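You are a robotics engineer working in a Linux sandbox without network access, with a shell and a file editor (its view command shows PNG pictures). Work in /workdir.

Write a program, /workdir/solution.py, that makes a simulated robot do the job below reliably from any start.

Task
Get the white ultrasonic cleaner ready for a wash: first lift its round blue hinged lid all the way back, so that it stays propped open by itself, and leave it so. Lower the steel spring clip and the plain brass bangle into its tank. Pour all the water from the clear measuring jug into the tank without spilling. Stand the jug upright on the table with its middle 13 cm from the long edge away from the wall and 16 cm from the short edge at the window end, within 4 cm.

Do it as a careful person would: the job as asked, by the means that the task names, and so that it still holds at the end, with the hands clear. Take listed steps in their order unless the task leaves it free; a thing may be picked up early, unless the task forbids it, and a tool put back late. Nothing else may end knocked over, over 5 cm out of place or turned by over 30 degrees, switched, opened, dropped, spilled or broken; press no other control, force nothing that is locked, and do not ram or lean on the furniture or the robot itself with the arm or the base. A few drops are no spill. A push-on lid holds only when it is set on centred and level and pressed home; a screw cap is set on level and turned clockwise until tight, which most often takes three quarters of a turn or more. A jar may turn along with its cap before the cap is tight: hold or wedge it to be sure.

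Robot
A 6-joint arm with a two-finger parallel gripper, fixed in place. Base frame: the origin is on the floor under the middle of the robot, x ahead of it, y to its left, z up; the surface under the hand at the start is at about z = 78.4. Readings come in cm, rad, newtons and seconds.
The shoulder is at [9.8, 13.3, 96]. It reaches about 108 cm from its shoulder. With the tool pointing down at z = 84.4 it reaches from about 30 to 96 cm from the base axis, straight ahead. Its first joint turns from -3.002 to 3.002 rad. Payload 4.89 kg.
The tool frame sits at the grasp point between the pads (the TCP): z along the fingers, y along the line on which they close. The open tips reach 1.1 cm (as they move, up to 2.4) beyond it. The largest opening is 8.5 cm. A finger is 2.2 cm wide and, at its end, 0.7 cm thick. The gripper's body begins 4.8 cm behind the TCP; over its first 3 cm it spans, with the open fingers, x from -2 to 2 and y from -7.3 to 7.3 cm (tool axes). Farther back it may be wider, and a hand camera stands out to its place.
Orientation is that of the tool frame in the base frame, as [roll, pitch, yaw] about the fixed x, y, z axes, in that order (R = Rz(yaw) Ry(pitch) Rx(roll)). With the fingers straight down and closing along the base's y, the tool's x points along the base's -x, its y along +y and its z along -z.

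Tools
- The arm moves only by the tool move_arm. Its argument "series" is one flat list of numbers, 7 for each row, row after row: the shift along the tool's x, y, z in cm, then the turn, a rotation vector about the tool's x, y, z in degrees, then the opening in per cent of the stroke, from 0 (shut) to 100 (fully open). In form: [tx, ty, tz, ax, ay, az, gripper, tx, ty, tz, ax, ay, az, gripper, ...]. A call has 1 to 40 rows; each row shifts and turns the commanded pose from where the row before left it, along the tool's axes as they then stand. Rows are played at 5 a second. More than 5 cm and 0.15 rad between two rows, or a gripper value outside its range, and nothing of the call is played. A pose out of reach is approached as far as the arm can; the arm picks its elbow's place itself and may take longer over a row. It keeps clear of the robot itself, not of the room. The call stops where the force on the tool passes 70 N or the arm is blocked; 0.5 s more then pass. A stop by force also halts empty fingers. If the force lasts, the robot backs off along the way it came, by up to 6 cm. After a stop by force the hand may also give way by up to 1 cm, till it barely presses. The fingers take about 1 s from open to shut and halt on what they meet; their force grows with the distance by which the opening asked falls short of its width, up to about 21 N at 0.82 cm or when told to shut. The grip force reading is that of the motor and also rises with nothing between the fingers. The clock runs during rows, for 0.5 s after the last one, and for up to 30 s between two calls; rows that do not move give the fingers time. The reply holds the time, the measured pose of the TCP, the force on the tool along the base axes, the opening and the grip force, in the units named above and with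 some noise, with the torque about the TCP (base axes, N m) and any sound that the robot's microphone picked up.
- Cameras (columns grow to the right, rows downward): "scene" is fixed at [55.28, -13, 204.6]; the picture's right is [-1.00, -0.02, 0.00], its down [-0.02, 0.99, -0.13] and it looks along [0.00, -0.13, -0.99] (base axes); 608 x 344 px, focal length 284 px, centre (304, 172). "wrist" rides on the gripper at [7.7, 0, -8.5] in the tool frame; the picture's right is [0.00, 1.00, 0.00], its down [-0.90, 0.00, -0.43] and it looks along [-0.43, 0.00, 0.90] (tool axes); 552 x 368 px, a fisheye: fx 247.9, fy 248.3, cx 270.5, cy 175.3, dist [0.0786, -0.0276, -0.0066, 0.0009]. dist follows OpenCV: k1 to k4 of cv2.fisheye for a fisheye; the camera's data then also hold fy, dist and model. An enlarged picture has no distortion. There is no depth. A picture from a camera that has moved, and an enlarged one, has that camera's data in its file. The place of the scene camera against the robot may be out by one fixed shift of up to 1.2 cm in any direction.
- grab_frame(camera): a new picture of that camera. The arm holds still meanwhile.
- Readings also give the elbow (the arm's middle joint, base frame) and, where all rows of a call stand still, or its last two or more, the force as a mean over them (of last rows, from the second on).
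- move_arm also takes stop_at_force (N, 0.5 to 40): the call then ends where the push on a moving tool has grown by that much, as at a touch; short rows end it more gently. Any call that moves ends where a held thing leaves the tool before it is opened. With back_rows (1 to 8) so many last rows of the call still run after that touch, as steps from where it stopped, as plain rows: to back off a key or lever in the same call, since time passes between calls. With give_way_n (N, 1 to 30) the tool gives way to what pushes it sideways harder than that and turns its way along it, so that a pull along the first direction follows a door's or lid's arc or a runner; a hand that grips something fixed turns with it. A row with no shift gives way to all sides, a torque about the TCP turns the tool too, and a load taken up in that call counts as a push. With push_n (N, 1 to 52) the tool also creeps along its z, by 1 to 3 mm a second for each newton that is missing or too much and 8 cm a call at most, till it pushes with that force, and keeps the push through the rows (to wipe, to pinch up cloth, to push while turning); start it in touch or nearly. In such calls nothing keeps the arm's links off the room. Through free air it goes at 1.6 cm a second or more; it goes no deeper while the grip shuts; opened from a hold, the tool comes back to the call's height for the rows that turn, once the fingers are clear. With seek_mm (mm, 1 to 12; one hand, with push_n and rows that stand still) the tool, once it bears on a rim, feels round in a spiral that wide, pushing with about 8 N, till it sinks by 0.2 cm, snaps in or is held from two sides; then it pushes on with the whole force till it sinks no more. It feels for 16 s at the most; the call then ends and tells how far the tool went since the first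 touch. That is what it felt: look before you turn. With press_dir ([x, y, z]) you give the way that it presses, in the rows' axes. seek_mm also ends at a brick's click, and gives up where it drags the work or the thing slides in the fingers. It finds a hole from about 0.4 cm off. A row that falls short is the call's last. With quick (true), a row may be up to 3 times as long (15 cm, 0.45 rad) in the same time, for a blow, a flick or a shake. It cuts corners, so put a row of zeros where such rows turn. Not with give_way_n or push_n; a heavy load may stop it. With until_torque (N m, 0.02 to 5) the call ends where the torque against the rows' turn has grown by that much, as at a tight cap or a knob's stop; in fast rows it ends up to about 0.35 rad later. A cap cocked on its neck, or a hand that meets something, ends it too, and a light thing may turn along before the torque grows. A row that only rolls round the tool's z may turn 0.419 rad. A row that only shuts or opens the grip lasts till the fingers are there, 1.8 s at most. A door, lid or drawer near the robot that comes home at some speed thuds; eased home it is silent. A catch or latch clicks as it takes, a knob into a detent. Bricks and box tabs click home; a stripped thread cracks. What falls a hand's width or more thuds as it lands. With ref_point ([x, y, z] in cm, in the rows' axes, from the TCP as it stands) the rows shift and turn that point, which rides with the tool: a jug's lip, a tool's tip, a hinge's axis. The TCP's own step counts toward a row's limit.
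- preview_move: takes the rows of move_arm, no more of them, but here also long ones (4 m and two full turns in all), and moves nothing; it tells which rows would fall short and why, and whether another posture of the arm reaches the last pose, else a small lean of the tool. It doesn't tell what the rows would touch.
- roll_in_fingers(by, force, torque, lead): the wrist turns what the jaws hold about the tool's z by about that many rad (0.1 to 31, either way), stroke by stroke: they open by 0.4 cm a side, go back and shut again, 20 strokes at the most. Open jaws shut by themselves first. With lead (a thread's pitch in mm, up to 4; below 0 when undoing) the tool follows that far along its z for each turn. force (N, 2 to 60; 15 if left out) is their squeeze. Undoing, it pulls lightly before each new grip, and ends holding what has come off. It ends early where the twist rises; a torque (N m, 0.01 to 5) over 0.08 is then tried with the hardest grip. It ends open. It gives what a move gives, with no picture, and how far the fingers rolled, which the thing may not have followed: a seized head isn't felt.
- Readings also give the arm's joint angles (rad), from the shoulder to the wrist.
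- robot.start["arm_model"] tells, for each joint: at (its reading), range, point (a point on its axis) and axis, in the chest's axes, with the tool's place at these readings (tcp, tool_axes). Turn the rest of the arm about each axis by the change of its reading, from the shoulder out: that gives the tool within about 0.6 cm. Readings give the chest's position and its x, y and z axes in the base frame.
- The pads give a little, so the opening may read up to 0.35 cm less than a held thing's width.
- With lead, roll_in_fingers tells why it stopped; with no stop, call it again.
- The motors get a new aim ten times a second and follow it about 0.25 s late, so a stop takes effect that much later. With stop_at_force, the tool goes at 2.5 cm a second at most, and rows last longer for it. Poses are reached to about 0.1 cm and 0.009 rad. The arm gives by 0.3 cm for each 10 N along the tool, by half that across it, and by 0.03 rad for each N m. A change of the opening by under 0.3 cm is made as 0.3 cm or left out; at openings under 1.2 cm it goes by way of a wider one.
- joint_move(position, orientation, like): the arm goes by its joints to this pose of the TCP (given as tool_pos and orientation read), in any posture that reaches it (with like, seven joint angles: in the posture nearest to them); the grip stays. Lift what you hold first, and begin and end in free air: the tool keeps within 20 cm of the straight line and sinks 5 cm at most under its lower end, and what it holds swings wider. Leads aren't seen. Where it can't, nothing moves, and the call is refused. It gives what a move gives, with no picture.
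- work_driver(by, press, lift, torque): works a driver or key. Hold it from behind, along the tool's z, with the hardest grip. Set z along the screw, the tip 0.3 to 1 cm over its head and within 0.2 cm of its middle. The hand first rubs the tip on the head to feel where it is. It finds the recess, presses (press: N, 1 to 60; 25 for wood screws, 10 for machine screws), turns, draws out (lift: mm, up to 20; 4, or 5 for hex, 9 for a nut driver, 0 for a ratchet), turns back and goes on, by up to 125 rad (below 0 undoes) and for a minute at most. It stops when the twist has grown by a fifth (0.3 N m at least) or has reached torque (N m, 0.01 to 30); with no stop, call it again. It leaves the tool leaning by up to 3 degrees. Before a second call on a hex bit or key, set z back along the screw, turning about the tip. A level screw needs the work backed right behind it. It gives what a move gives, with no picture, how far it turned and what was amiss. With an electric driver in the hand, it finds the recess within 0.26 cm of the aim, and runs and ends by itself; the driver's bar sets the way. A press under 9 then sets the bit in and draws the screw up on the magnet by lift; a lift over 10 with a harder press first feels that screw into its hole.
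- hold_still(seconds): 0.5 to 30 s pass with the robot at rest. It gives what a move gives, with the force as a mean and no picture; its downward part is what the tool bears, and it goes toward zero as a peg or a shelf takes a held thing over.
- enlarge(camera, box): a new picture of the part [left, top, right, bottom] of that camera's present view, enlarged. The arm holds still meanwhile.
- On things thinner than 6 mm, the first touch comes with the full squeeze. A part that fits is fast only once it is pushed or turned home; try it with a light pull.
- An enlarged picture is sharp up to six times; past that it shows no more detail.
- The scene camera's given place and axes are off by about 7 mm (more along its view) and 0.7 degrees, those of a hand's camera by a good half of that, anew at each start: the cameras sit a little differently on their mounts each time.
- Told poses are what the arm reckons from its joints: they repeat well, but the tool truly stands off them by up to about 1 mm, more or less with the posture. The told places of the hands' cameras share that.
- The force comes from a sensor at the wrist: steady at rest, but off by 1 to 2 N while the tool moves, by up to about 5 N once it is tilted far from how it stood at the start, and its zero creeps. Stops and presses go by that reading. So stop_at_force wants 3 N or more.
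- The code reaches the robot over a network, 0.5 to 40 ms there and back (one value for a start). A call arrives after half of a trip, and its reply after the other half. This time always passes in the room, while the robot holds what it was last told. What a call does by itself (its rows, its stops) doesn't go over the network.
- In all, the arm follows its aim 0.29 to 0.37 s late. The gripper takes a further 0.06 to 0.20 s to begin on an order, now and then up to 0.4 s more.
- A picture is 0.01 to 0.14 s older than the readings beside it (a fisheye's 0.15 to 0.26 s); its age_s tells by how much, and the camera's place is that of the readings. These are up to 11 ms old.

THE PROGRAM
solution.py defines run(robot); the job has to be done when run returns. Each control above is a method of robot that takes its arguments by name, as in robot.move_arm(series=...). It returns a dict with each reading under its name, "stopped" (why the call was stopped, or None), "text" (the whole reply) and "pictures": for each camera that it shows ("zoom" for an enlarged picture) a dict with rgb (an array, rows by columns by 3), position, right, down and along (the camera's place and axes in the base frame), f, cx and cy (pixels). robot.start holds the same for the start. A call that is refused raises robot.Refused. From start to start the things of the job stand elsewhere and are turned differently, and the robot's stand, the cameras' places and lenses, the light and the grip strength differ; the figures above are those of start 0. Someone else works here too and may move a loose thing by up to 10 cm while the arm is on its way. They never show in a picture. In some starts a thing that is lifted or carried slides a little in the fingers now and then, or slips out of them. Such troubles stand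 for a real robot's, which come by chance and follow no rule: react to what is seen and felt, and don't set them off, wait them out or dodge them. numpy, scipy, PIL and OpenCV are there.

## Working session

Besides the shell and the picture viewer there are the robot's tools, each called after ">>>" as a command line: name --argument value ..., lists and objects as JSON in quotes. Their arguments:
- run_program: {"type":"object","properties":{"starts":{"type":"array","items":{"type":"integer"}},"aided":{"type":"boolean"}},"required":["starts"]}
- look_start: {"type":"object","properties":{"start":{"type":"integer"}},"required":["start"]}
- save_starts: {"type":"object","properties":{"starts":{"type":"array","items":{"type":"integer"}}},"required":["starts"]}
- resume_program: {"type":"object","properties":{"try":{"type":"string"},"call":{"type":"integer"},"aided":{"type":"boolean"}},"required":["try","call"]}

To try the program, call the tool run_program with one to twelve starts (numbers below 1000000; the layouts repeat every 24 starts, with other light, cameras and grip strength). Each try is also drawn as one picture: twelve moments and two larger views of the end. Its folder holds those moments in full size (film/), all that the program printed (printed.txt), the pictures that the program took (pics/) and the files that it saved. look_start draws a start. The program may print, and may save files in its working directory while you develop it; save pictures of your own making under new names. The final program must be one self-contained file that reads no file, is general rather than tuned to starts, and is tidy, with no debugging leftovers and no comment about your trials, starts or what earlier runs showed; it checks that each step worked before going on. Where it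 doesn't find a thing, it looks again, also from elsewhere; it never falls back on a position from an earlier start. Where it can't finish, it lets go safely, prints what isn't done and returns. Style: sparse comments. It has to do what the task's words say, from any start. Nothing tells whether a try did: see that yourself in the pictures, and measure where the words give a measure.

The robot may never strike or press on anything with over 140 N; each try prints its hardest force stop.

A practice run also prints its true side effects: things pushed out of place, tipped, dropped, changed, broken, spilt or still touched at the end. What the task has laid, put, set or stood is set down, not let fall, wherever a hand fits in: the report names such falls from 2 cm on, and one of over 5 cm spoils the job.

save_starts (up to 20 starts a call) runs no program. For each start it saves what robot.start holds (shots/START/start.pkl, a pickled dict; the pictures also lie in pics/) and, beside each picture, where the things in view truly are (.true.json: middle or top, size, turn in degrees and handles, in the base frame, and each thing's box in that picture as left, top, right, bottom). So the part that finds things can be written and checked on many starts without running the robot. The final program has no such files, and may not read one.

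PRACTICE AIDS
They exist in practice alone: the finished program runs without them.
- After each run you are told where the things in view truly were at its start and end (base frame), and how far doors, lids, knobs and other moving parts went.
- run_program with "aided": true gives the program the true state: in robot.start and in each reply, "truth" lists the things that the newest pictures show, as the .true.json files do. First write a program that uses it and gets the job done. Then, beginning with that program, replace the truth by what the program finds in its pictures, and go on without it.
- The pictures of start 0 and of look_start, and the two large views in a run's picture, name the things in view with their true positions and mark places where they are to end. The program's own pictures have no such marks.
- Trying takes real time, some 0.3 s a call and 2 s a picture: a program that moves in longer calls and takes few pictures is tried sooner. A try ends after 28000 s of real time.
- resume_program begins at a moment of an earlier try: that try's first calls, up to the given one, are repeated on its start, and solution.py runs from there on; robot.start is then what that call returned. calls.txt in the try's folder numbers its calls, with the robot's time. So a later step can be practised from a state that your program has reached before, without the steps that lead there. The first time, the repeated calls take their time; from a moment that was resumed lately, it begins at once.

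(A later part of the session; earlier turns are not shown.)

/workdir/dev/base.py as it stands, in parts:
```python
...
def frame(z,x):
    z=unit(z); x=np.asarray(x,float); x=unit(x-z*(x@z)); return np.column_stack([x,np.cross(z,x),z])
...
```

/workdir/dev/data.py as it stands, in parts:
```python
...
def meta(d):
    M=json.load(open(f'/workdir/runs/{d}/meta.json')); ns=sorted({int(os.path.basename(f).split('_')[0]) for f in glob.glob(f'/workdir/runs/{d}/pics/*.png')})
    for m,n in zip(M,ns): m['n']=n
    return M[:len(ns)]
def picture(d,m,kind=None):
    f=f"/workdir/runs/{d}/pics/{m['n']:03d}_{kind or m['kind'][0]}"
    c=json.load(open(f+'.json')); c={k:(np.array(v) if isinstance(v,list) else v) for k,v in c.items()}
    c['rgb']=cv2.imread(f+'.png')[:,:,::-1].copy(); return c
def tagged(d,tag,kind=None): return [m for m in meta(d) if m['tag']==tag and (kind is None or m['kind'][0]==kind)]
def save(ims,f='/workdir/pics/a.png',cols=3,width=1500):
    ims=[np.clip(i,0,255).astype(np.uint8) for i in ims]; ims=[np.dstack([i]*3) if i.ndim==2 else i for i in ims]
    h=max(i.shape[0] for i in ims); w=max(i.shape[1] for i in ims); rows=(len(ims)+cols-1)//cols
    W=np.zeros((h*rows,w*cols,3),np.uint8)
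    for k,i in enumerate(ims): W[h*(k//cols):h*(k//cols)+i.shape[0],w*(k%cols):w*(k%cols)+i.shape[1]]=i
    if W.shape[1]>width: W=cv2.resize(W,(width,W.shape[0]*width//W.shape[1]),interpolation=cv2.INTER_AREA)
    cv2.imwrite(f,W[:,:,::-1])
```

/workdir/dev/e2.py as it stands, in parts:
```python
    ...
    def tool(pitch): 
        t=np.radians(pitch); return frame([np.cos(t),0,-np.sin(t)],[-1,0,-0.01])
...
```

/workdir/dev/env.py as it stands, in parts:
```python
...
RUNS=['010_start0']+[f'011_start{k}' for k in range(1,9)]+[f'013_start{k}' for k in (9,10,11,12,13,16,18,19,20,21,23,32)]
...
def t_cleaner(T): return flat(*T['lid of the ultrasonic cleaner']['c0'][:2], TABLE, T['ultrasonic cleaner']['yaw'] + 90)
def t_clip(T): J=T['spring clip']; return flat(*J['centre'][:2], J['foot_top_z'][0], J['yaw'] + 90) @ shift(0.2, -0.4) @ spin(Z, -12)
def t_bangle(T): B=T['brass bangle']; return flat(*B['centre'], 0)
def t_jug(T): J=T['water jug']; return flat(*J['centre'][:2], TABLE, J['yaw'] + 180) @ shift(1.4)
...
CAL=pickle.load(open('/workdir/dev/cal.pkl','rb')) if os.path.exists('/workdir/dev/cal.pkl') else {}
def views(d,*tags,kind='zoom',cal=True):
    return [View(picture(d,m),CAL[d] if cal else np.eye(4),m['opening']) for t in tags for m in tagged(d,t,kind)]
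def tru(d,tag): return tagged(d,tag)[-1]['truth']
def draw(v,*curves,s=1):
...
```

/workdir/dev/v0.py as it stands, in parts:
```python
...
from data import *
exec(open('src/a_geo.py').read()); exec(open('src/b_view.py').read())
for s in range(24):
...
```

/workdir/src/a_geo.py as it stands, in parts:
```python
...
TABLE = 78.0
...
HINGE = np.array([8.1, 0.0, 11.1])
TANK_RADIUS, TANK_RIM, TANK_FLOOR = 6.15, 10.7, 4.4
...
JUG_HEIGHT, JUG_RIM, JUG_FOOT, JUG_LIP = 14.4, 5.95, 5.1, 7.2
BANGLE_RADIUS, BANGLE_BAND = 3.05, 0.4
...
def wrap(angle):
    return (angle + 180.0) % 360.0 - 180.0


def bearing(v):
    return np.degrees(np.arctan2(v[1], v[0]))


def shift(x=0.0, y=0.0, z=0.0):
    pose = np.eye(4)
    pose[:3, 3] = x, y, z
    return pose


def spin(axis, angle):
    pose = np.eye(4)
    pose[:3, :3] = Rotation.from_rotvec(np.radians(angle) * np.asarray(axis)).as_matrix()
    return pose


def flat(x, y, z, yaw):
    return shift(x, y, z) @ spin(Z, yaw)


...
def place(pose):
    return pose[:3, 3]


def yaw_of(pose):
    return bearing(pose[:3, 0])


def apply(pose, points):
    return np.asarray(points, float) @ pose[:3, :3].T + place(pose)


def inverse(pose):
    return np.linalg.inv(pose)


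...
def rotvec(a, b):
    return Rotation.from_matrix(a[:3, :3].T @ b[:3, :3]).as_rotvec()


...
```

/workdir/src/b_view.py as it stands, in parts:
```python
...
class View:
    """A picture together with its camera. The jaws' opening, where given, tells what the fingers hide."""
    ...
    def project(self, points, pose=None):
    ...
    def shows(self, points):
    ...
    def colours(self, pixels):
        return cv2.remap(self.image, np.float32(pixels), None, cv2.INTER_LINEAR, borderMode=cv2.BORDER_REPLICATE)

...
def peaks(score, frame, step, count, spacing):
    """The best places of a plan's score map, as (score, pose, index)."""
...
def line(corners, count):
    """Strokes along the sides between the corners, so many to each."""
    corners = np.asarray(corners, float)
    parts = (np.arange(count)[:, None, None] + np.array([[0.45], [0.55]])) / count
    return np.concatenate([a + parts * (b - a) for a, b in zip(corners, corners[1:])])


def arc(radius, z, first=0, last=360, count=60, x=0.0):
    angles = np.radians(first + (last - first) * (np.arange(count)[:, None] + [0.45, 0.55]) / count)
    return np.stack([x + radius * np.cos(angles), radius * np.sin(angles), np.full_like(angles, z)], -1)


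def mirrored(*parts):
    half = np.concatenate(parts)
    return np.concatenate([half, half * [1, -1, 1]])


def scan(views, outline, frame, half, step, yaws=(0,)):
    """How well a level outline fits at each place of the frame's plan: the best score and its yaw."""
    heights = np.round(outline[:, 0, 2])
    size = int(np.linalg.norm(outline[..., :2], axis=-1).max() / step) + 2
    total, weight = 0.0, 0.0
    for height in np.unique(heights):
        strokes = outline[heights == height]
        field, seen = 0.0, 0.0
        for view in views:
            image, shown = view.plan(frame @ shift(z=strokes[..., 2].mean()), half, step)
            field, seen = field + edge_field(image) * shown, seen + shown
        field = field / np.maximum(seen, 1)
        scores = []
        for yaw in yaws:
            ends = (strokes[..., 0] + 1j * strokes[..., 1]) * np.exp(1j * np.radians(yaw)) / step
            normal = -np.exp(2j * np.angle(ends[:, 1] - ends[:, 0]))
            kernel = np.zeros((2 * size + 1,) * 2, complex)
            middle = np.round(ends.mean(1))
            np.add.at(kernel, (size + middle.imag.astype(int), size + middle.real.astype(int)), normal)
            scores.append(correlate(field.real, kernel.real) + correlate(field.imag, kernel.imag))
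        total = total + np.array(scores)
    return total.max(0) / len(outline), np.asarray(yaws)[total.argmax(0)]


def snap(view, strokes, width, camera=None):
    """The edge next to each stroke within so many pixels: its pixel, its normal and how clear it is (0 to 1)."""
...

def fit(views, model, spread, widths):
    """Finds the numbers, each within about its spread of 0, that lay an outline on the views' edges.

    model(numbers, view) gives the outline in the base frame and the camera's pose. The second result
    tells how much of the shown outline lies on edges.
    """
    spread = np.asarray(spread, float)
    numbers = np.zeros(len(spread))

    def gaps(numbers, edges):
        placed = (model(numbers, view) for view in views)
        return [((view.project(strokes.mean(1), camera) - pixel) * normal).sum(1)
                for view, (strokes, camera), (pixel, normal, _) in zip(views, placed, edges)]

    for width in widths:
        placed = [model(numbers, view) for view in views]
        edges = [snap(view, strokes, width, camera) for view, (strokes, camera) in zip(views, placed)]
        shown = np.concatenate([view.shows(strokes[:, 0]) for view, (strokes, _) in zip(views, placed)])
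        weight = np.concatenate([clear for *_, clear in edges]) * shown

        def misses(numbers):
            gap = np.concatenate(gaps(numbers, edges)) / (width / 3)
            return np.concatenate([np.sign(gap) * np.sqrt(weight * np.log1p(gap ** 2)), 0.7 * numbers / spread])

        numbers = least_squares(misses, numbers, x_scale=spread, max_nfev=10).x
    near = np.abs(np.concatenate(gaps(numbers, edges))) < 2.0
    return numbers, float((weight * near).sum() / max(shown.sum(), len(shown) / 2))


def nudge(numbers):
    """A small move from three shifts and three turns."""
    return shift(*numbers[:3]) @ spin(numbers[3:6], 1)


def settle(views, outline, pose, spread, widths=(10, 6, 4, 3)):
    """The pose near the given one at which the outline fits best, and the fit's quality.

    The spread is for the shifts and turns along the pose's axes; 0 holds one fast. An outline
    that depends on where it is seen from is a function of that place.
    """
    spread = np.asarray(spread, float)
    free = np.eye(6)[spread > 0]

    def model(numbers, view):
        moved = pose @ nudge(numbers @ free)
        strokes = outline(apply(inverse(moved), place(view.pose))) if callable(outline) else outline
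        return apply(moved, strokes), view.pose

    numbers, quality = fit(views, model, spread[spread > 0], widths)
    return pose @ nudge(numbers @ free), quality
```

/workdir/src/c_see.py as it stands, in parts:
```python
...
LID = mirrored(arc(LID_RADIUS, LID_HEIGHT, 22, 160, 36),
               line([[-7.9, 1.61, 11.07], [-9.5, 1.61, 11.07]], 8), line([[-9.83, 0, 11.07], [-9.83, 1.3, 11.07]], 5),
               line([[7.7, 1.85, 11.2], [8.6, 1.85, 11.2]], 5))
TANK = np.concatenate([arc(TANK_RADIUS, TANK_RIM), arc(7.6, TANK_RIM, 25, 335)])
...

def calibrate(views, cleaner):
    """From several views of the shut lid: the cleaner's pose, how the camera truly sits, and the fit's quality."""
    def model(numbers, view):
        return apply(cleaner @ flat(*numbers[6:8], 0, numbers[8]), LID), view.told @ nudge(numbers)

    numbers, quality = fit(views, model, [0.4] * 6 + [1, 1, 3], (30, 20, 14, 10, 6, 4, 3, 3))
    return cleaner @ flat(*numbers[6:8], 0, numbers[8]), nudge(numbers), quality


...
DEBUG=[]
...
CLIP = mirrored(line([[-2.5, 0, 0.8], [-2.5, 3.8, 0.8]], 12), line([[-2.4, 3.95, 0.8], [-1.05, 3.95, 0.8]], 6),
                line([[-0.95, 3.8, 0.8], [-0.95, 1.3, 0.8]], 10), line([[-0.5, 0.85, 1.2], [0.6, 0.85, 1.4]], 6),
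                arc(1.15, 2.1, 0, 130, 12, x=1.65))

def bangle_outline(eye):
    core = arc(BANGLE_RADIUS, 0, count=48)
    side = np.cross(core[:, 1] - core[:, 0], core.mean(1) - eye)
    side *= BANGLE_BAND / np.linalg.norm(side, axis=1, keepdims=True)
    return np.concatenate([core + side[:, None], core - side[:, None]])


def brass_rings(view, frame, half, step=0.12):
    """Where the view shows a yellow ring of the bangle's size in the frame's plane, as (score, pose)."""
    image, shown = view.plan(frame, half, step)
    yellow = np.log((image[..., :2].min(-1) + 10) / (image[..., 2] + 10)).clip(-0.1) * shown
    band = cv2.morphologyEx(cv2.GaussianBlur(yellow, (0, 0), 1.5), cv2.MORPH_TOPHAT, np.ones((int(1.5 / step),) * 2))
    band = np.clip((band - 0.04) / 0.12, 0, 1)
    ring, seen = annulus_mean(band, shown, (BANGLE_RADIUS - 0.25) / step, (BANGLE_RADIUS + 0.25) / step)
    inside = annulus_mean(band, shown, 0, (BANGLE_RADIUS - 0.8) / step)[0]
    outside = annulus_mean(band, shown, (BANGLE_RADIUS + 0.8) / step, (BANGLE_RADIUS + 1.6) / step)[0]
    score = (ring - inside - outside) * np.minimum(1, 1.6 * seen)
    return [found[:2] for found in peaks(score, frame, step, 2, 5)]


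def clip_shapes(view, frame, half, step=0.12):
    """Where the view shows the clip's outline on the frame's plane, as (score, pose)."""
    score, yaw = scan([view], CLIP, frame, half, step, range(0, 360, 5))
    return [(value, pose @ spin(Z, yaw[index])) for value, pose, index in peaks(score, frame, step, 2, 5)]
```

View /workdir/pics/a.png

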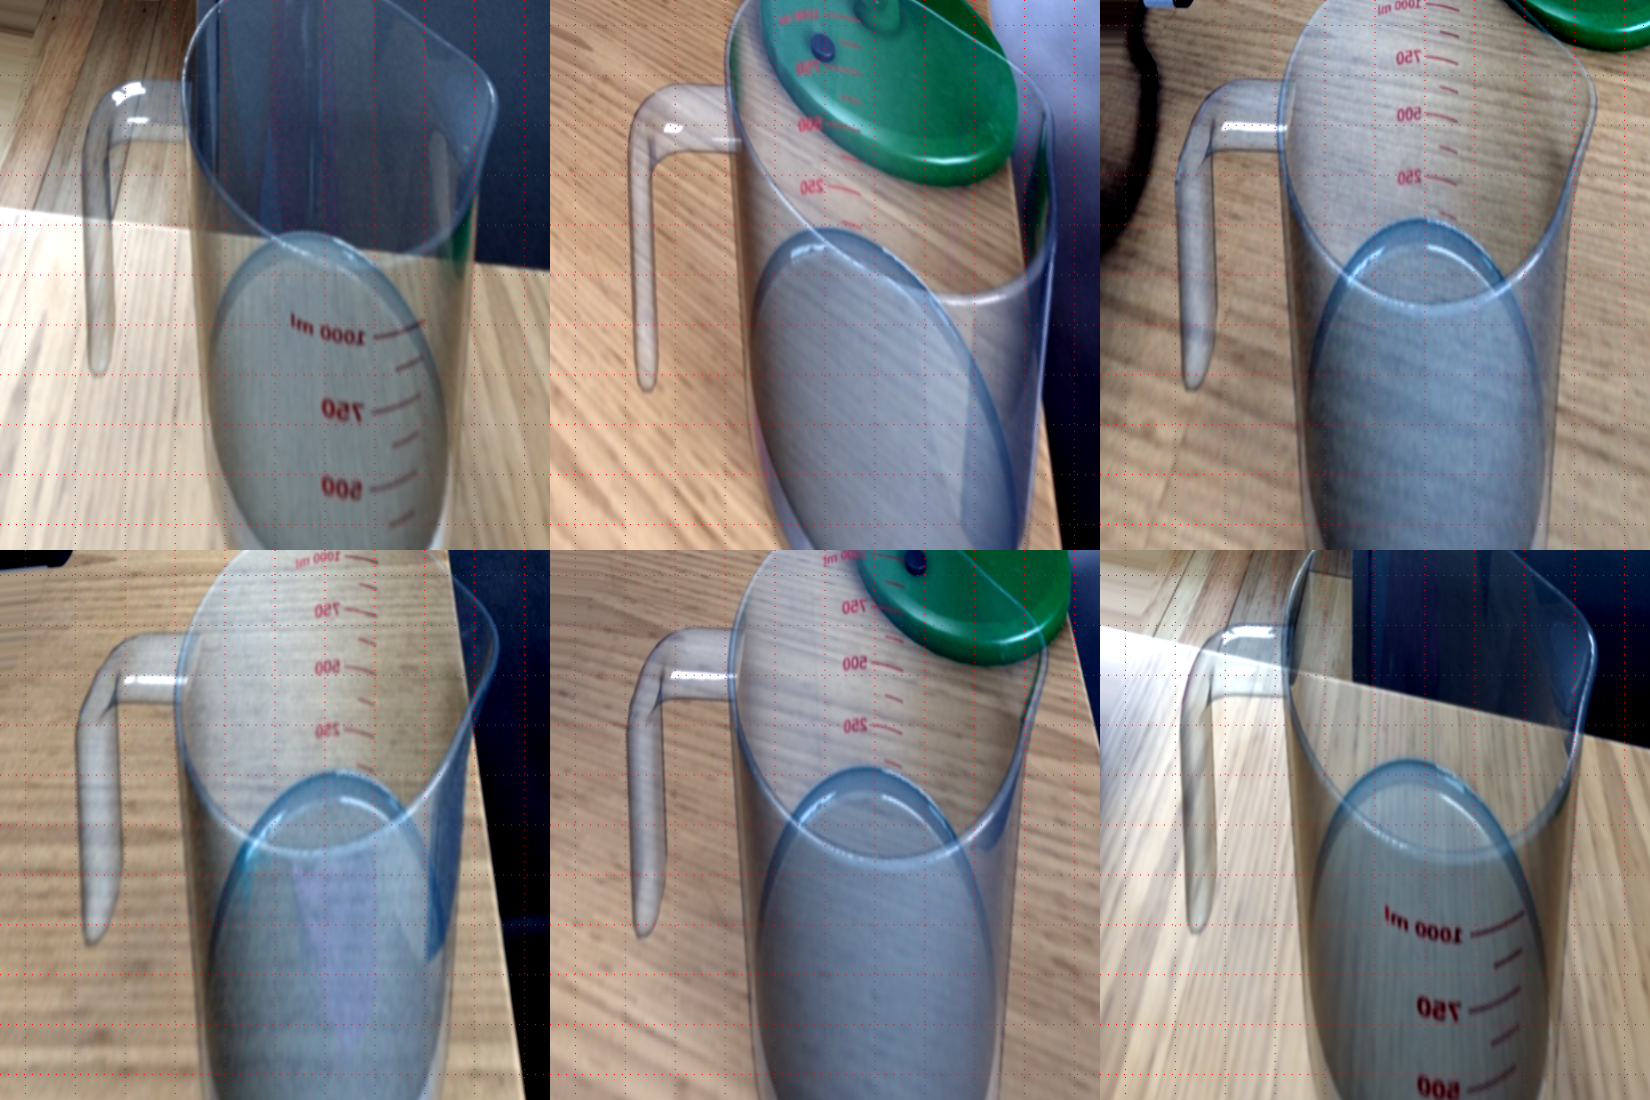

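```bash
cd /workdir && python - <<'EOF'
s=open('src/b_view.py').read()
s=s.replace('''def scan(views''','''def tube(core, eye, radius, flat_width=0.0):
    """The two sides of a rod along the core, as seen from the eye; a flat rod is wider along y."""
    side = np.cross(core[:, 1] - core[:, 0], core.mean(1) - eye)
    side /= np.linalg.norm(side, axis=1, keepdims=True)
    side = radius * side + flat_width * np.sign(side) * Y
    return np.concatenate([core + side[:, None], core - side[:, None]])


def scan(views''')
s=s.replace('''def fit(views''','''def support(views, outline, pose, width=3):
    """How clearly the views show edges along the outline."""
    total = 0.0
    for view in views:
        strokes = seen_from(outline, pose, view)
        total += np.mean(snap(view, strokes, width)[2] * view.shows(strokes[:, 0]))
    return total / len(views)


def seen_from(outline, pose, view):
    """The outline in the base frame. One that depends on where it is seen from is a function of that place."""
    return apply(pose, outline(apply(inverse(pose), place(view.pose))) if callable(outline) else outline)


def fit(views''')
s=s.replace('''        moved = pose @ nudge(numbers @ free)
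        strokes = outline(apply(inverse(moved), place(view.pose))) if callable(outline) else outline
        return apply(moved, strokes), view.pose
''','''        return seen_from(outline, pose @ nudge(numbers @ free), view), view.pose
''')
s=s.replace('''holds one fast. An outline
    that depends on where it is seen from is a function of that place.
''','''holds one fast.
''')
open('src/b_view.py','w').write(s)
s=open('src/c_see.py').read()
a=s.index('def bangle_outline'); b=s.index('def brass_rings')
s=s[:a]+'''def bangle_outline(eye):
    return tube(arc(BANGLE_RADIUS, 0, count=48), eye, BANGLE_BAND)


'''+s[b:]
s+='''

# ---------------------------------------------------------------- the jug

JUG_CIRCLES = np.concatenate([arc(JUG_FOOT, 0.2), arc(JUG_RIM, JUG_HEIGHT)])
JUG_SPOUT = mirrored(line([[4.9, 3.45, JUG_HEIGHT], [6.8, 1.0, JUG_HEIGHT]], 8))
JUG_HANDLE = np.concatenate([line([[-6.3, 0, 13.4], [-8.4, 0, 13.4]], 8), line([[-9.4, 0, 11.5], [-9.1, 0, 4.8]], 14)])


def jug_marks(eye):
    """What tells the way that the jug is turned."""
    return np.concatenate([JUG_SPOUT, tube(JUG_HANDLE, eye, 0.42, 0.6)])


def jug_outline(eye):
    flare = JUG_FOOT + (JUG_RIM - JUG_FOOT) * eye[2] / JUG_HEIGHT
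    spread = np.degrees(np.arccos(min(flare / np.hypot(eye[0], eye[1]), 1)))
    wall = line([[JUG_FOOT, 0, 0], [JUG_RIM, 0, JUG_HEIGHT]], 18)[1:-2]
    sides = [apply(spin(Z, bearing(eye) + way * spread), wall) for way in (1, -1)]
    return np.concatenate([arc(JUG_FOOT, 0.2, count=40), arc(JUG_RIM, JUG_HEIGHT, 40, 320), jug_marks(eye), *sides])


def jug_shapes(views, frame, half, step=0.12):
    """Where the views show the jug's foot and rim, as (score, pose)."""
    return [found[:2] for found in peaks(scan(views, JUG_CIRCLES, frame, half, step)[0], frame, step, 3, 5)]


def spot_jug(views, near):
    """The standing jug's pose from close views, and the fit's quality."""
    pose = jug_shapes(views, flat(*place(near)[:2], TABLE, 0), 22, 0.1)[0][1]
    pose, _ = settle(views, JUG_CIRCLES, pose, [0.3, 0.3, 0, 0, 0, 0], (5, 3))
    yaws = sorted(range(0, 360, 3), key=lambda yaw: -support(views, jug_marks, pose @ spin(Z, yaw)))
    rival = next(yaw for yaw in yaws if abs(wrap(yaw - yaws[0])) > 25)
    DEBUG[:] = [support(views, jug_marks, pose @ spin(Z, y)) for y in (yaws[0], rival)]
    return settle(views, jug_outline, pose @ spin(Z, yaws[0]), [0.3, 0.3, 0, 0, 0, 3], (6, 4, 3))
'''
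open('src/c_see.py','w').write(s)
EOF
cat > dev/v8.py <<'EOF'
exec(open('/workdir/dev/env.py').read())
def err(p,T): return np.linalg.norm(place(p)[:2]-place(T)[:2])
ims=[]
for d in RUNS:
    if not tagged(d,'jug0'): continue
    J=t_jug(tagged(d,'jug0')[0]['truth']); C=t_cleaner(tru(d,'lid0')); t=time.time()
    o=d+' raw '+' '.join('%.2f@%.1f'%(s,err(p,J)) for s,p in jug_shapes(views(d,'lid0','survey0','survey1',kind='wrist'),C@shift(-5,-20),45,.18)[:2])
    o+=' tile '+' '.join('%.2f@%.1f'%(s,err(p,J)) for s,p in jug_shapes(views(d,'survey0'),C@shift(-5,-30),35)[:2])
    for tag in ('jug','end'):
        if not tagged(d,tag+'0'): continue
        J=t_jug(tagged(d,tag+'0')[0]['truth'])
        vs=[views(d,tag+k)[0] for k in '012']; p,q=spot_jug(vs,J@shift(*np.random.randn(2)*3)); e=inverse(J)@p
        o+=' | %s %5.1f q%.2f %s'%(place(e)[:2],yaw_of(e),q,np.round(DEBUG,2))
        if d in RUNS[1:3]: ims+=[draw(v,seen_from(jug_outline,p,v)[:,0]) for v in vs]
    print(o,'%.1fs'%(time.time()-t))
save(ims,width=1650)
EOF
python dev/v8.py
```

```text
010_start0 raw 0.53@0.1 0.38@14.0 tile 0.60@0.2 0.46@23.6 | [-0.06  0.15]   0.1 q0.61 [0.65 0.35] | [ 0.12 -0.06]   1.9 q0.60 [0.64 0.34] 2.0s
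011_start1 raw 0.48@0.3 0.36@33.8 tile 0.67@0.3 0.39@20.4 | [ 0.07 -0.07]  -0.7 q0.62 [0.65 0.35] | [ 0.16 -0.03]  -0.2 q0.61 [0.66 0.37] 2.0s
011_start2 raw 0.55@0.1 0.36@13.0 tile 0.69@0.1 0.42@16.1 | [0.07 0.02]   0.5 q0.67 [0.68 0.36] | [0.03 0.03]   1.8 q0.62 [0.69 0.4 ] 1.9s
011_start3 raw 0.49@0.1 0.40@8.3 tile 0.66@0.2 0.42@23.9 | [ 0.04 -0.01]   0.0 q0.64 [0.77 0.31] | [ 0.1  -0.11]   0.1 q0.62 [0.69 0.36] 1.9s
011_start4 raw 0.51@0.2 0.39@34.2 tile 0.61@0.2 0.42@16.9 | [ 0.07 -0.01]   0.1 q0.67 [0.7  0.34] | [0.06 0.02]   0.3 q0.65 [0.63 0.38] 1.9s
011_start5 raw 0.62@0.1 0.38@31.6 tile 0.73@0.2 0.42@21.8 | [-0.02 -0.06]   0.2 q0.65 [0.67 0.31] | [-0.05 -0.1 ]   1.6 q0.59 [0.69 0.38] 1.9s
011_start6 raw 0.49@0.4 0.36@36.5 tile 0.63@0.5 0.44@21.0 | [ 0.18 -0.15]  -0.2 q0.62 [0.68 0.31] | [ 0.29 -0.02]  -0.3 q0.59 [0.64 0.36] 2.0s
011_start7 raw 0.42@0.1 0.38@26.9 tile 0.63@0.2 0.45@23.4 | [0.04 0.05]   0.5 q0.62 [0.67 0.33] | [-0.    0.01]   1.1 q0.60 [0.64 0.34] 2.0s
013_start10 raw 0.51@0.2 0.40@10.1 tile 0.65@0.3 0.43@18.3 | [0.02 0.11]  -0.1 q0.66 [0.64 0.34] | [ 0.04 -0.1 ]   0.1 q0.59 [0.7  0.38] 1.9s
013_start11 raw 0.45@0.2 0.38@9.9 tile 0.62@0.1 0.46@19.2 | [-0.07 -0.04]  -0.5 q0.66 [0.72 0.34] | [-0.11 -0.12]   1.1 q0.62 [0.71 0.36] 2.0s
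013_start12 raw 0.45@0.1 0.37@25.1 tile 0.63@0.1 0.43@19.4 | [-0.08 -0.02]   0.6 q0.63 [0.69 0.35] | [-0.1  -0.08]   0.2 q0.60 [0.7  0.37] 1.9s
013_start13 raw 0.48@0.2 0.39@11.0 tile 0.65@0.2 0.43@24.2 | [-0.16  0.04]   0.5 q0.65 [0.63 0.33] | [-0.09 -0.01]   0.3 q0.61 [0.68 0.36] 1.9s
013_start16 raw 0.42@0.0 0.41@16.6 tile 0.65@0.1 0.44@12.1 | [ 0.01 -0.07]   1.0 q0.67 [0.67 0.38] | [-0.02 -0.05]   0.9 q0.63 [0.67 0.35] 1.9s
013_start18 raw 0.50@0.1 0.38@28.0 tile 0.69@0.0 0.43@19.5 | [0.04 0.07]   0.7 q0.66 [0.64 0.33] | [ 0.08 -0.14]  -0.2 q0.60 [0.69 0.37] 2.0s
013_start19 raw 0.52@0.2 0.36@15.1 tile 0.68@0.1 0.45@18.9 | [ 0.02 -0.03]   0.4 q0.66 [0.71 0.36] | [-0.05 -0.03]   1.7 q0.63 [0.71 0.4 ] 2.0s
013_start20 raw 0.50@0.3 0.40@37.2 tile 0.66@0.5 0.43@23.0 | [ 0.29 -0.14]   0.4 q0.63 [0.61 0.38] | [ 0.18 -0.12]   1.3 q0.62 [0.64 0.37] 2.0s
013_start21 raw 0.55@0.4 0.40@33.7 tile 0.65@0.5 0.43@20.3 | [ 0.14 -0.1 ]  -0.7 q0.66 [0.69 0.33] | [ 0.16 -0.04]   1.1 q0.63 [0.73 0.38] 2.1s
013_start23 raw 0.49@0.4 0.38@23.3 tile 0.67@0.3 0.43@22.1 | [ 0.06 -0.  ]   0.1 q0.63 [0.64 0.34] | [-0.04 -0.  ]   0.6 q0.61 [0.7  0.35] 2.1s
013_start32 raw 0.43@0.2 0.37@22.1 tile 0.49@0.4 0.40@27.6 | [-0.02  0.06]  -0.2 q0.60 [0.65 0.39] | [-0.02 -0.13]   0.2 q0.62 [0.72 0.38] 2.1s
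```

```bash
cd /workdir && cat >> src/c_see.py <<'EOF'


def track_jug(view, tool, held):
    """The jug's pose in the tool frame, after it may have slid and turned between the pads, and the fit's quality."""
    def outline(eye):
        return apply(held, jug_outline(apply(inverse(held), eye)))

    slides = [shift(x, 0, z) @ spin(Y, turn)
              for x, z, turn in itertools.product(np.arange(-1.5, 1.6, 0.5), np.arange(-0.5, 2.1, 0.5), range(-16, 17, 2))]
    slides.sort(key=lambda slide: -support([view], outline, tool @ slide))
    fits = [settle([view], outline, tool @ slide, [0.4, 0.1, 0.4, 1, 3, 1], (5, 3)) for slide in [np.eye(4)] + slides[:4]]
    pose, quality = max(fits, key=lambda found: found[1])
    return inverse(tool) @ pose @ held, quality
EOF
cat > dev/v9.py <<'EOF'
exec(open('/workdir/dev/env.py').read())
ims=[]
for d in RUNS[:int(sys.argv[1])]:
    M=meta(d); idx=[i for i,m in enumerate(M) if m['tag']=='jug_shut']
    if not idx: continue
    M=M[idx[-1]:]; held=inverse(np.array(M[0]['pose']))@t_jug(M[0]['truth']); o=d; h0=held; t=time.time()
    for m in M:
        if m['tag'].startswith('end'): break
        v=View(picture(d,m),CAL[d],m['opening']); tool=np.array(m['pose'])
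        held,q=track_jug(v,tool,held); P=tool@held; J=m['truth']['water jug']
        tilt=np.degrees(np.arccos(P[2,2]))
        o+=' |%s q%.2f r%3.0f e%3.0f %.1f'%(m['tag'][-3:],q,np.degrees(rotvec(h0,held))[1],tilt-J.get('tilt',0),np.linalg.norm(apply(P,[-1.4,0,7.2])-J['centre']))
        if d==RUNS[int(sys.argv[2])]: ims.append(draw(v,seen_from(jug_outline,P,v)[:,0]))
    print(o,'%.0fs'%(time.time()-t),flush=True)
save(ims,width=1650)
EOF
python dev/v9.py 21 3
```

```text
010_start0 |hut q0.54 r -0 e  0 0.2 |eld q0.50 r -0 e -0 0.3 |ur0 q0.57 r -1 e  0 0.3 |r45 q0.57 r -0 e  0 0.2 |r75 q0.51 r  0 e  0 0.4 |r94 q0.54 r -1 e -1 0.4 |107 q0.59 r  1 e  1 0.4 |red q0.52 r  0 e  0 0.2 |own q0.54 r  1 e -0 0.3 10s
011_start1 |hut q0.57 r -0 e -0 0.4 |eld q0.55 r -1 e  2 0.2 |ur0 q0.53 r -5 e  2 0.2 |r45 q0.56 r -4 e -1 0.1 |r75 q0.51 r -4 e -1 0.1 |r94 q0.55 r -4 e -1 0.1 |107 q0.54 r -3 e  0 0.3 |red q0.49 r -3 e  0 0.2 |own q0.48 r -3 e -0 0.3 10s
011_start2 |hut q0.58 r -1 e -0 0.3 |eld q0.59 r -1 e  1 0.2 |ur0 q0.56 r -1 e  1 0.2 |r45 q0.53 r -0 e  0 0.2 |r75 q0.55 r -0 e -0 0.2 |r94 q0.53 r  0 e  1 0.1 |107 q0.52 r -0 e  1 0.2 |red q0.55 r -2 e -0 0.1 |own q0.52 r -2 e -1 0.1 9s
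011_start3 |hut q0.52 r -3 e  2 0.4 |eld q0.55 r -1 e  0 0.2 |ur0 q0.57 r -2 e  0 0.3 |r45 q0.50 r  0 e  3 0.7 |r75 q0.52 r -1 e  0 0.3 |r94 q0.58 r -1 e  1 0.4 |107 q0.49 r -3 e -0 0.6 |red q0.53 r -5 e -0 0.3 |own q0.56 r -5 e -0 0.2 10s
011_start4 |hut q0.51 r -1 e  0 1.1 |eld q0.54 r -1 e  1 0.1 |ur0 q0.56 r -4 e  0 0.3 |r45 q0.54 r -4 e  0 0.3 |r75 q0.52 r -4 e  0 0.3 |r94 q0.57 r -6 e  1 0.2 |107 q0.59 r -7 e -1 0.2 |red q0.50 r -5 e -2 0.6 |own q0.58 r-16 e -0 0.1 10s
011_start5 |hut q0.51 r -2 e  2 0.2 |eld q0.51 r -2 e  2 0.2 |ur0 q0.59 r -1 e  0 0.2 |r45 q0.57 r -0 e  0 0.2 |r75 q0.51 r -0 e  0 0.2 |r94 q0.56 r  0 e  0 0.1 |107 q0.56 r -0 e -0 0.2 |red q0.56 r  0 e -1 0.2 |own q0.57 r  0 e -1 0.1 10s
011_start6 |hut q0.55 r -4 e  3 0.2 |eld q0.54 r -3 e  2 0.3 |ur0 q0.50 r -3 e  2 0.3 |r45 q0.50 r -1 e -1 0.1 |r75 q0.50 r -1 e -0 0.2 |r94 q0.53 r -1 e  0 0.2 |107 q0.50 r -1 e -0 0.2 |red q0.48 r -1 e  1 0.2 |own q0.56 r -1 e  0 0.2 9s
011_start7 |hut q0.47 r -2 e  1 0.3 |eld q0.50 r -1 e  1 0.4 |ur0 q0.54 r -3 e  0 0.3 |r45 q0.53 r -3 e  0 0.4 |r75 q0.53 r -2 e -0 0.2 |r94 q0.52 r -2 e  1 0.2 |107 q0.49 r -2 e  1 0.2 |red q0.50 r -2 e -0 0.1 |own q0.49 r -4 e  1 0.2 10s
013_start10 |hut q0.57 r -1 e  1 0.1 |eld q0.59 r -1 e  1 0.2 |ur0 q0.55 r -3 e -1 0.2 |r45 q0.55 r -3 e  1 0.3 |r75 q0.50 r -3 e  1 0.4 |r94 q0.58 r -4 e  0 0.3 |115 q0.61 r -3 e  1 0.4 |red q0.54 r -8 e  0 0.1 |own q0.58 r -8 e -0 0.1 10s
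013_start11 |hut q0.54 r -3 e  2 1.1 |eld q0.57 r -1 e  1 0.2 |ur0 q0.55 r -4 e -1 0.4 |r45 q0.54 r -3 e  1 0.3 |r75 q0.50 r -5 e -1 0.3 |r94 q0.54 r -4 e -0 0.3 |115 q0.51 r -3 e  1 0.2 |red q0.52 r -4 e -1 0.2 |own q0.55 r -3 e -1 0.3 10s
013_start12 |hut q0.48 r -3 e  3 0.3 |eld q0.47 r -3 e  2 0.3 |ur0 q0.47 r -7 e  0 0.4 |r45 q0.49 r -6 e  1 0.3 |r75 q0.42 r -6 e  1 1.1 |r94 q0.49 r -4 e  3 0.5 |115 q0.46 r -6 e  0 0.3 |red q0.46 r -6 e -1 0.3 |own q0.45 r-10 e  3 1.6 9s
013_start13 |hut q0.53 r -3 e  3 0.7 |eld q0.55 r -3 e  2 0.8 |ur0 q0.57 r -3 e  1 0.2 |r45 q0.54 r -0 e  2 0.2 |r75 q0.52 r -3 e -1 0.2 |r94 q0.55 r -3 e -1 0.2 |115 q0.54 r -2 e -0 0.2 |red q0.53 r -4 e -1 0.2 |own q0.57 r -4 e -1 0.3 10s
013_start16 |hut q0.57 r -2 e  1 1.2 |eld q0.55 r -2 e  1 1.2 |ur0 q0.51 r -4 e  0 0.4 |r45 q0.53 r -4 e -0 0.4 |r75 q0.47 r -6 e  3 0.5 |r94 q0.54 r -8 e  0 0.2 |115 q0.52 r -8 e  1 0.2 |red q0.48 r -8 e -1 0.1 |own q0.47 r -8 e -1 0.1 10s
013_start18 |hut q0.52 r -2 e  2 0.4 |eld q0.50 r  0 e -0 0.5 |ur0 q0.52 r -5 e  2 0.5 |r45 q0.51 r -7 e -1 0.3 |r75 q0.44 r -5 e  2 0.4 |r94 q0.56 r -5 e  2 0.3 |115 q0.60 r -6 e  1 0.2 |red q0.57 r -6 e -1 0.1 |own q0.58 r-10 e -0 0.3 10s
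013_start19 |hut q0.54 r -2 e  1 1.2 |eld q0.56 r -1 e  1 1.3 |ur0 q0.53 r -3 e  3 0.8 |r45 q0.54 r -1 e -0 0.2 |r75 q0.52 r -1 e  0 0.2 |r94 q0.50 r  2 e  3 0.5 |115 q0.51 r -1 e  0 0.3 |red q0.51 r -0 e -1 0.1 |own q0.53 r -0 e -1 0.1 10s
013_start20 |hut q0.52 r -3 e  2 0.7 |eld q0.56 r -3 e  1 0.7 |ur0 q0.56 r  1 e  0 0.5 |r45 q0.53 r -3 e  0 0.3 |r75 q0.53 r -4 e -0 0.2 |r94 q0.53 r -3 e  0 0.2 |115 q0.57 r -4 e  0 0.3 |red q0.56 r -4 e -0 0.3 |own q0.58 r -3 e -1 0.3 10s
013_start21 |hut q0.57 r -1 e  0 0.5 |eld q0.58 r -1 e  0 0.5 |ur0 q0.52 r -1 e  0 0.5 |r45 q0.54 r -1 e -0 0.4 |r75 q0.56 r -1 e  0 0.3 |r94 q0.60 r -1 e -0 0.4 |115 q0.57 r -1 e  0 0.3 |red q0.58 r -1 e -0 0.2 |own q0.55 r -1 e -1 0.2 10s
013_start23 |hut q0.51 r -1 e  1 0.2 |eld q0.52 r -2 e  1 0.1 |ur0 q0.55 r -3 e  1 0.4 |r45 q0.54 r -0 e  2 0.2 |r75 q0.51 r -3 e -0 0.3 |r94 q0.58 r -3 e -1 0.3 |115 q0.57 r -2 e  0 0.1 |red q0.50 r -4 e  2 0.3 |own q0.56 r -3 e  1 0.2 10s
013_start32 |hut q0.57 r -1 e  1 0.1 |eld q0.61 r -3 e  2 0.1 |ur0 q0.52 r -3 e  2 0.1 |r45 q0.53 r -2 e -0 0.2 |r75 q0.47 r -0 e  2 0.3 |r94 q0.56 r -2 e -0 0.4 |115 q0.50 r -3 e  2 0.2 |red q0.48 r -5 e  0 0.3 |own q0.49 r -7 e  0 0.4 10s
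```

```bash
cd /workdir && python - <<'EOF'
s=open('src/c_see.py').read()
a=s.index('def clip_shapes'); b=s.index('# ---------------------------------------------------------------- the jug')
s=s[:a]+'''def clip_shapes(view, frame, half, step=0.12):
    """Where the view shows the clip's outline filled with grey on the frame's plane, as (score, pose)."""
    body = np.concatenate([line([[-1.5, -3.7, 1.2], [-1.5, 3.7, 1.2]], 12), line([[-1, 0, 1.3], [2.6, 0, 2.1]], 12)])
    beside = mirrored(line([[0, 3.8, 0.5], [0, 1.9, 0.5], [3, 1.9, 1.5], [3.6, 0, 2]], 4))
    score, yaw = scan([view], CLIP, frame, half, step, range(0, 360, 6))
    found = []
    for value, pose, index in peaks(score, frame, step, 10, 2.5):
        pose = pose @ spin(Z, yaw[index])
        inside, outside = (np.log(view.colours(view.project(apply(pose, part))) + 10) for part in (body, beside))
        grey, grey_beside = (np.exp(-(np.ptp(part, axis=-1) / 0.25) ** 2).mean() for part in (inside, outside))
        found.append((value * (0.5 + 0.7 * grey - 0.3 * grey_beside), pose))
    return sorted(found, key=lambda hit: -hit[0])[:2]


'''+s[b:]
s=s.replace('''def calibrate(''','''def spot_tank(view, cleaner, half=20):
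    """The open cleaner's pose, found anew near where it stood, and the fit's quality."""
    score, _ = scan([view], TANK, cleaner, half, 0.1)
    return settle([view], TANK, peaks(score, cleaner, 0.1, 1, 1)[0][1], [0.3, 0.3, 0, 0, 0, 0], (6, 4, 3))


def lid_swing(view, cleaner):
    """How far the lid is open, and how clearly."""
    scores = [support([view], LID, cleaner @ hinged(angle), 4) for angle in range(0, 115)]
    return int(np.argmax(scores)), max(scores)


def hinged(angle):
    return shift(*HINGE) @ spin(Y, angle) @ shift(*-HINGE)


def calibrate(''')
open('src/c_see.py','w').write(s)
EOF
cat > dev/v10.py <<'EOF'
exec(open('/workdir/dev/env.py').read())
def err(p,T): return np.linalg.norm(place(p)[:2]-place(T)[:2])
f=lambda L,T:' '.join('%.2f@%.1f'%(s,err(p,T)) for s,p in L)
for d in RUNS[1:]:
    C=t_cleaner(tru(d,'lid0')); K=t_clip(tru(d,'survey3')); o=d; t=time.time()
    o+=' tile '+f(clip_shapes(views(d,'survey3')[1],C@shift(5,60,0.3),22),K)+' raw '+f(clip_shapes(views(d,'survey3',kind='wrist')[0],C@shift(5,60,0.3),30,.18),K)
    o+=' hi '+f(clip_shapes(views(d,'clip_hi')[0],K,10,.08),K)
    v=views(d,'open')[0]; c,q=spot_tank(v,C); o+=' | tank %s %.2f lid %d %.2f'%(place(inverse(C)@c)[:2],q,*lid_swing(v,c))
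    fl=c@shift(z=TANK_FLOOR)
    o+=' | empty %.2f %.2f'%(clip_shapes(views(d,'tank')[0],fl,8,.08)[0][0],brass_rings(views(d,'clip_in')[0],fl@shift(z=1),8)[0][0])
    o+=' in '+f(clip_shapes(views(d,'clip_in')[0],fl,8,.08)[:1],t_clip(tru(d,'clip_in')))
    for v in views(d,'bangle_in')[:1]: o+=' '+f(brass_rings(v,fl@shift(z=1),8)[:1],t_bangle(tru(d,'bangle_in')))+' '+f(clip_shapes(v,fl,8,.08)[:1],t_clip(tru(d,'bangle_in')))
    o+=' | over'
    for v in views(d,'clip_over','bangle_over')+views(d,'pour0',kind='wrist'):
        c2,q=spot_tank(v,C); o+=' %.2f@%.1f'%(q,err(c2,c))
    print(o,flush=True)
EOF
python dev/v10.py
```

```text
011_start1 tile 0.46@0.2 0.31@22.5 raw 0.39@0.2 0.33@28.7 hi 0.91@0.0 0.28@6.7 | tank [-0.03 -0.13] 0.83 lid 0 0.66 | empty 0.26 0.08 in 0.68@0.0 0.97@0.1 0.60@0.2 | over 0.84@0.2 0.85@0.2 0.58@0.2
011_start2 tile 0.48@0.1 0.35@8.4 raw 0.44@0.2 0.36@18.3 hi 0.99@0.1 0.27@5.0 | tank [-0.08 -0.02] 0.85 lid 0 0.67 | empty 0.26 0.11 in 0.72@0.1 0.98@0.1 0.63@0.2 | over 0.74@0.1 0.75@0.1 0.64@0.1
011_start3 tile 0.49@0.0 0.33@8.6 raw 0.45@0.4 0.38@19.2 hi 0.96@0.2 0.29@6.6 | tank [-0.19 -0.11] 0.88 lid 1 0.70 | empty 0.27 0.11 in 0.72@0.0 0.99@0.1 0.61@0.2 | over 0.82@0.3 0.83@0.3 0.60@0.3
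011_start4 tile 0.47@0.0 0.31@22.5 raw 0.43@0.2 0.33@19.1 hi 0.94@0.1 0.27@6.5 | tank [-0.16 -0.07] 0.87 lid 0 0.68 | empty 0.26 0.08 in 0.70@0.1 0.98@0.1 0.63@0.1 | over 0.79@0.2 0.83@0.3 0.58@0.2
011_start5 tile 0.43@0.0 0.32@22.5 raw 0.38@0.4 0.33@19.2 hi 0.90@0.1 0.26@5.0 | tank [-0.04  0.01] 0.88 lid 1 0.70 | empty 0.27 0.12 in 0.66@0.2 0.98@0.1 0.59@0.2 | over 0.79@0.2 0.75@0.2 0.66@0.2
011_start6 tile 0.44@0.5 0.30@26.4 raw 0.38@0.6 0.33@18.8 hi 0.88@0.1 0.30@6.4 | tank [-0.01 -0.14] 0.90 lid 0 0.71 | empty 0.24 0.11 in 0.66@0.2 0.97@0.2 0.58@0.4 | over 0.85@0.2 0.83@0.2 0.65@0.2
011_start7 tile 0.47@0.2 0.31@22.6 raw 0.44@0.3 0.37@19.0 hi 0.94@0.1 0.26@4.9 | tank [-0.09 -0.01] 0.88 lid 1 0.70 | empty 0.25 0.11 in 0.70@0.1 0.98@0.1 0.61@0.2 | over 0.85@0.2 0.82@0.3 0.61@0.3
011_start8 tile 0.48@0.2 0.32@18.7 raw 0.42@0.2 0.36@19.0 hi 0.94@0.0 0.27@6.1 | tank [ 0.01 -0.2 ] 0.90 lid 1 0.72 | empty 0.26 0.13 in 0.71@0.0 | over 0.85@0.2
013_start9 tile 0.46@0.1 0.32@22.6 raw 0.40@0.2 0.37@19.0 hi 0.93@0.2 0.26@4.9 | tank [-0.02  0.06] 0.88 lid 0 0.71 | empty 0.26 0.08 in 0.70@0.1 | over 0.85@0.2 0.88@0.2
013_start10 tile 0.47@0.1 0.33@8.6 raw 0.41@0.1 0.33@19.2 hi 0.96@0.2 0.27@5.0 | tank [-0.13  0.  ] 0.90 lid 1 0.71 | empty 0.26 0.08 in 0.73@0.1 0.98@0.0 0.57@0.4 | over 0.78@0.1 0.75@0.2 0.69@0.1
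013_start11 tile 0.43@0.1 0.31@26.3 raw 0.39@0.1 0.34@19.0 hi 0.88@0.1 0.26@4.9 | tank [-0.07 -0.06] 0.89 lid 0 0.71 | empty 0.25 0.11 in 0.72@0.0 0.97@0.1 0.56@0.3 | over 0.86@0.2 0.84@0.2 0.59@0.1
013_start12 tile 0.43@0.1 0.31@26.5 raw 0.40@0.6 0.32@28.8 hi 0.86@0.1 0.25@5.0 | tank [-0.15  0.07] 0.88 lid 1 0.71 | empty 0.26 0.08 in 0.65@0.1 0.94@0.1 0.52@0.2 | over 0.76@0.3 0.84@0.2 0.58@0.8
013_start13 tile 0.48@0.2 0.31@22.7 raw 0.47@0.3 0.35@19.3 hi 0.93@0.2 0.29@6.4 | tank [0.04 0.18] 0.89 lid 1 0.72 | empty 0.27 0.11 in 0.67@0.2 0.98@0.2 0.54@0.2 | over 0.84@0.2 0.83@0.2 0.73@0.2
013_start16 tile 0.43@0.1 0.30@22.6 raw 0.42@0.3 0.31@18.3 hi 0.91@0.1 0.30@6.7 | tank [-0.15  0.04] 0.87 lid 0 0.69 | empty 0.25 0.12 in 0.66@0.2 0.97@0.1 0.55@0.3 | over 0.83@0.2 0.83@0.2 0.56@0.5
013_start18 tile 0.42@0.2 0.31@26.3 raw 0.40@0.2 0.32@19.1 hi 0.84@0.1 0.29@6.7 | tank [-0.16 -0.06] 0.89 lid 0 0.72 | empty 0.26 0.10 in 0.69@0.1 0.92@0.1 0.54@0.2 | over 0.83@0.2 0.84@0.2 0.75@0.1
013_start19 tile 0.48@0.2 0.31@22.5 raw 0.41@0.1 0.35@28.7 hi 0.97@0.1 0.30@6.5 | tank [-0.09 -0.05] 0.88 lid 0 0.71 | empty 0.25 0.07 in 0.72@0.1 0.97@0.1 0.62@0.4 | over 0.86@0.2 0.84@0.2 0.62@0.2
013_start20 tile 0.40@0.5 0.30@26.1 raw 0.41@0.4 0.32@18.7 hi 0.87@0.2 0.25@4.9 | tank [-0.01 -0.22] 0.87 lid 1 0.69 | empty 0.27 0.08 in 0.69@0.2 0.92@0.1 0.54@0.5 | over 0.80@0.1 0.79@0.1 0.65@0.1
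013_start21 tile 0.45@0.3 0.32@22.4 raw 0.41@0.2 0.35@19.0 hi 0.90@0.1 0.28@6.6 | tank [-0.08 -0.17] 0.88 lid 1 0.71 | empty 0.27 0.12 in 0.68@0.1 0.97@0.1 0.56@0.4 | over 0.83@0.2 0.83@0.2 0.60@0.1
013_start23 tile 0.44@0.3 0.31@22.5 raw 0.41@0.2 0.35@19.0 hi 0.95@0.1 0.26@4.9 | tank [-0.08  0.03] 0.88 lid 0 0.69 | empty 0.27 0.09 in 0.66@0.1 0.96@0.1 0.57@0.2 | over 0.83@0.3 0.82@0.2 0.74@0.1
013_start32 tile 0.47@0.1 0.33@8.6 raw 0.48@0.2 0.31@18.8 hi 0.94@0.2 0.32@6.8 | tank [-0.22  0.  ] 0.85 lid 0 0.68 | empty 0.26 0.09 in 0.69@0.1 0.98@0.2 0.45@0.2 | over 0.83@0.2 0.83@0.2 0.67@0.1
```

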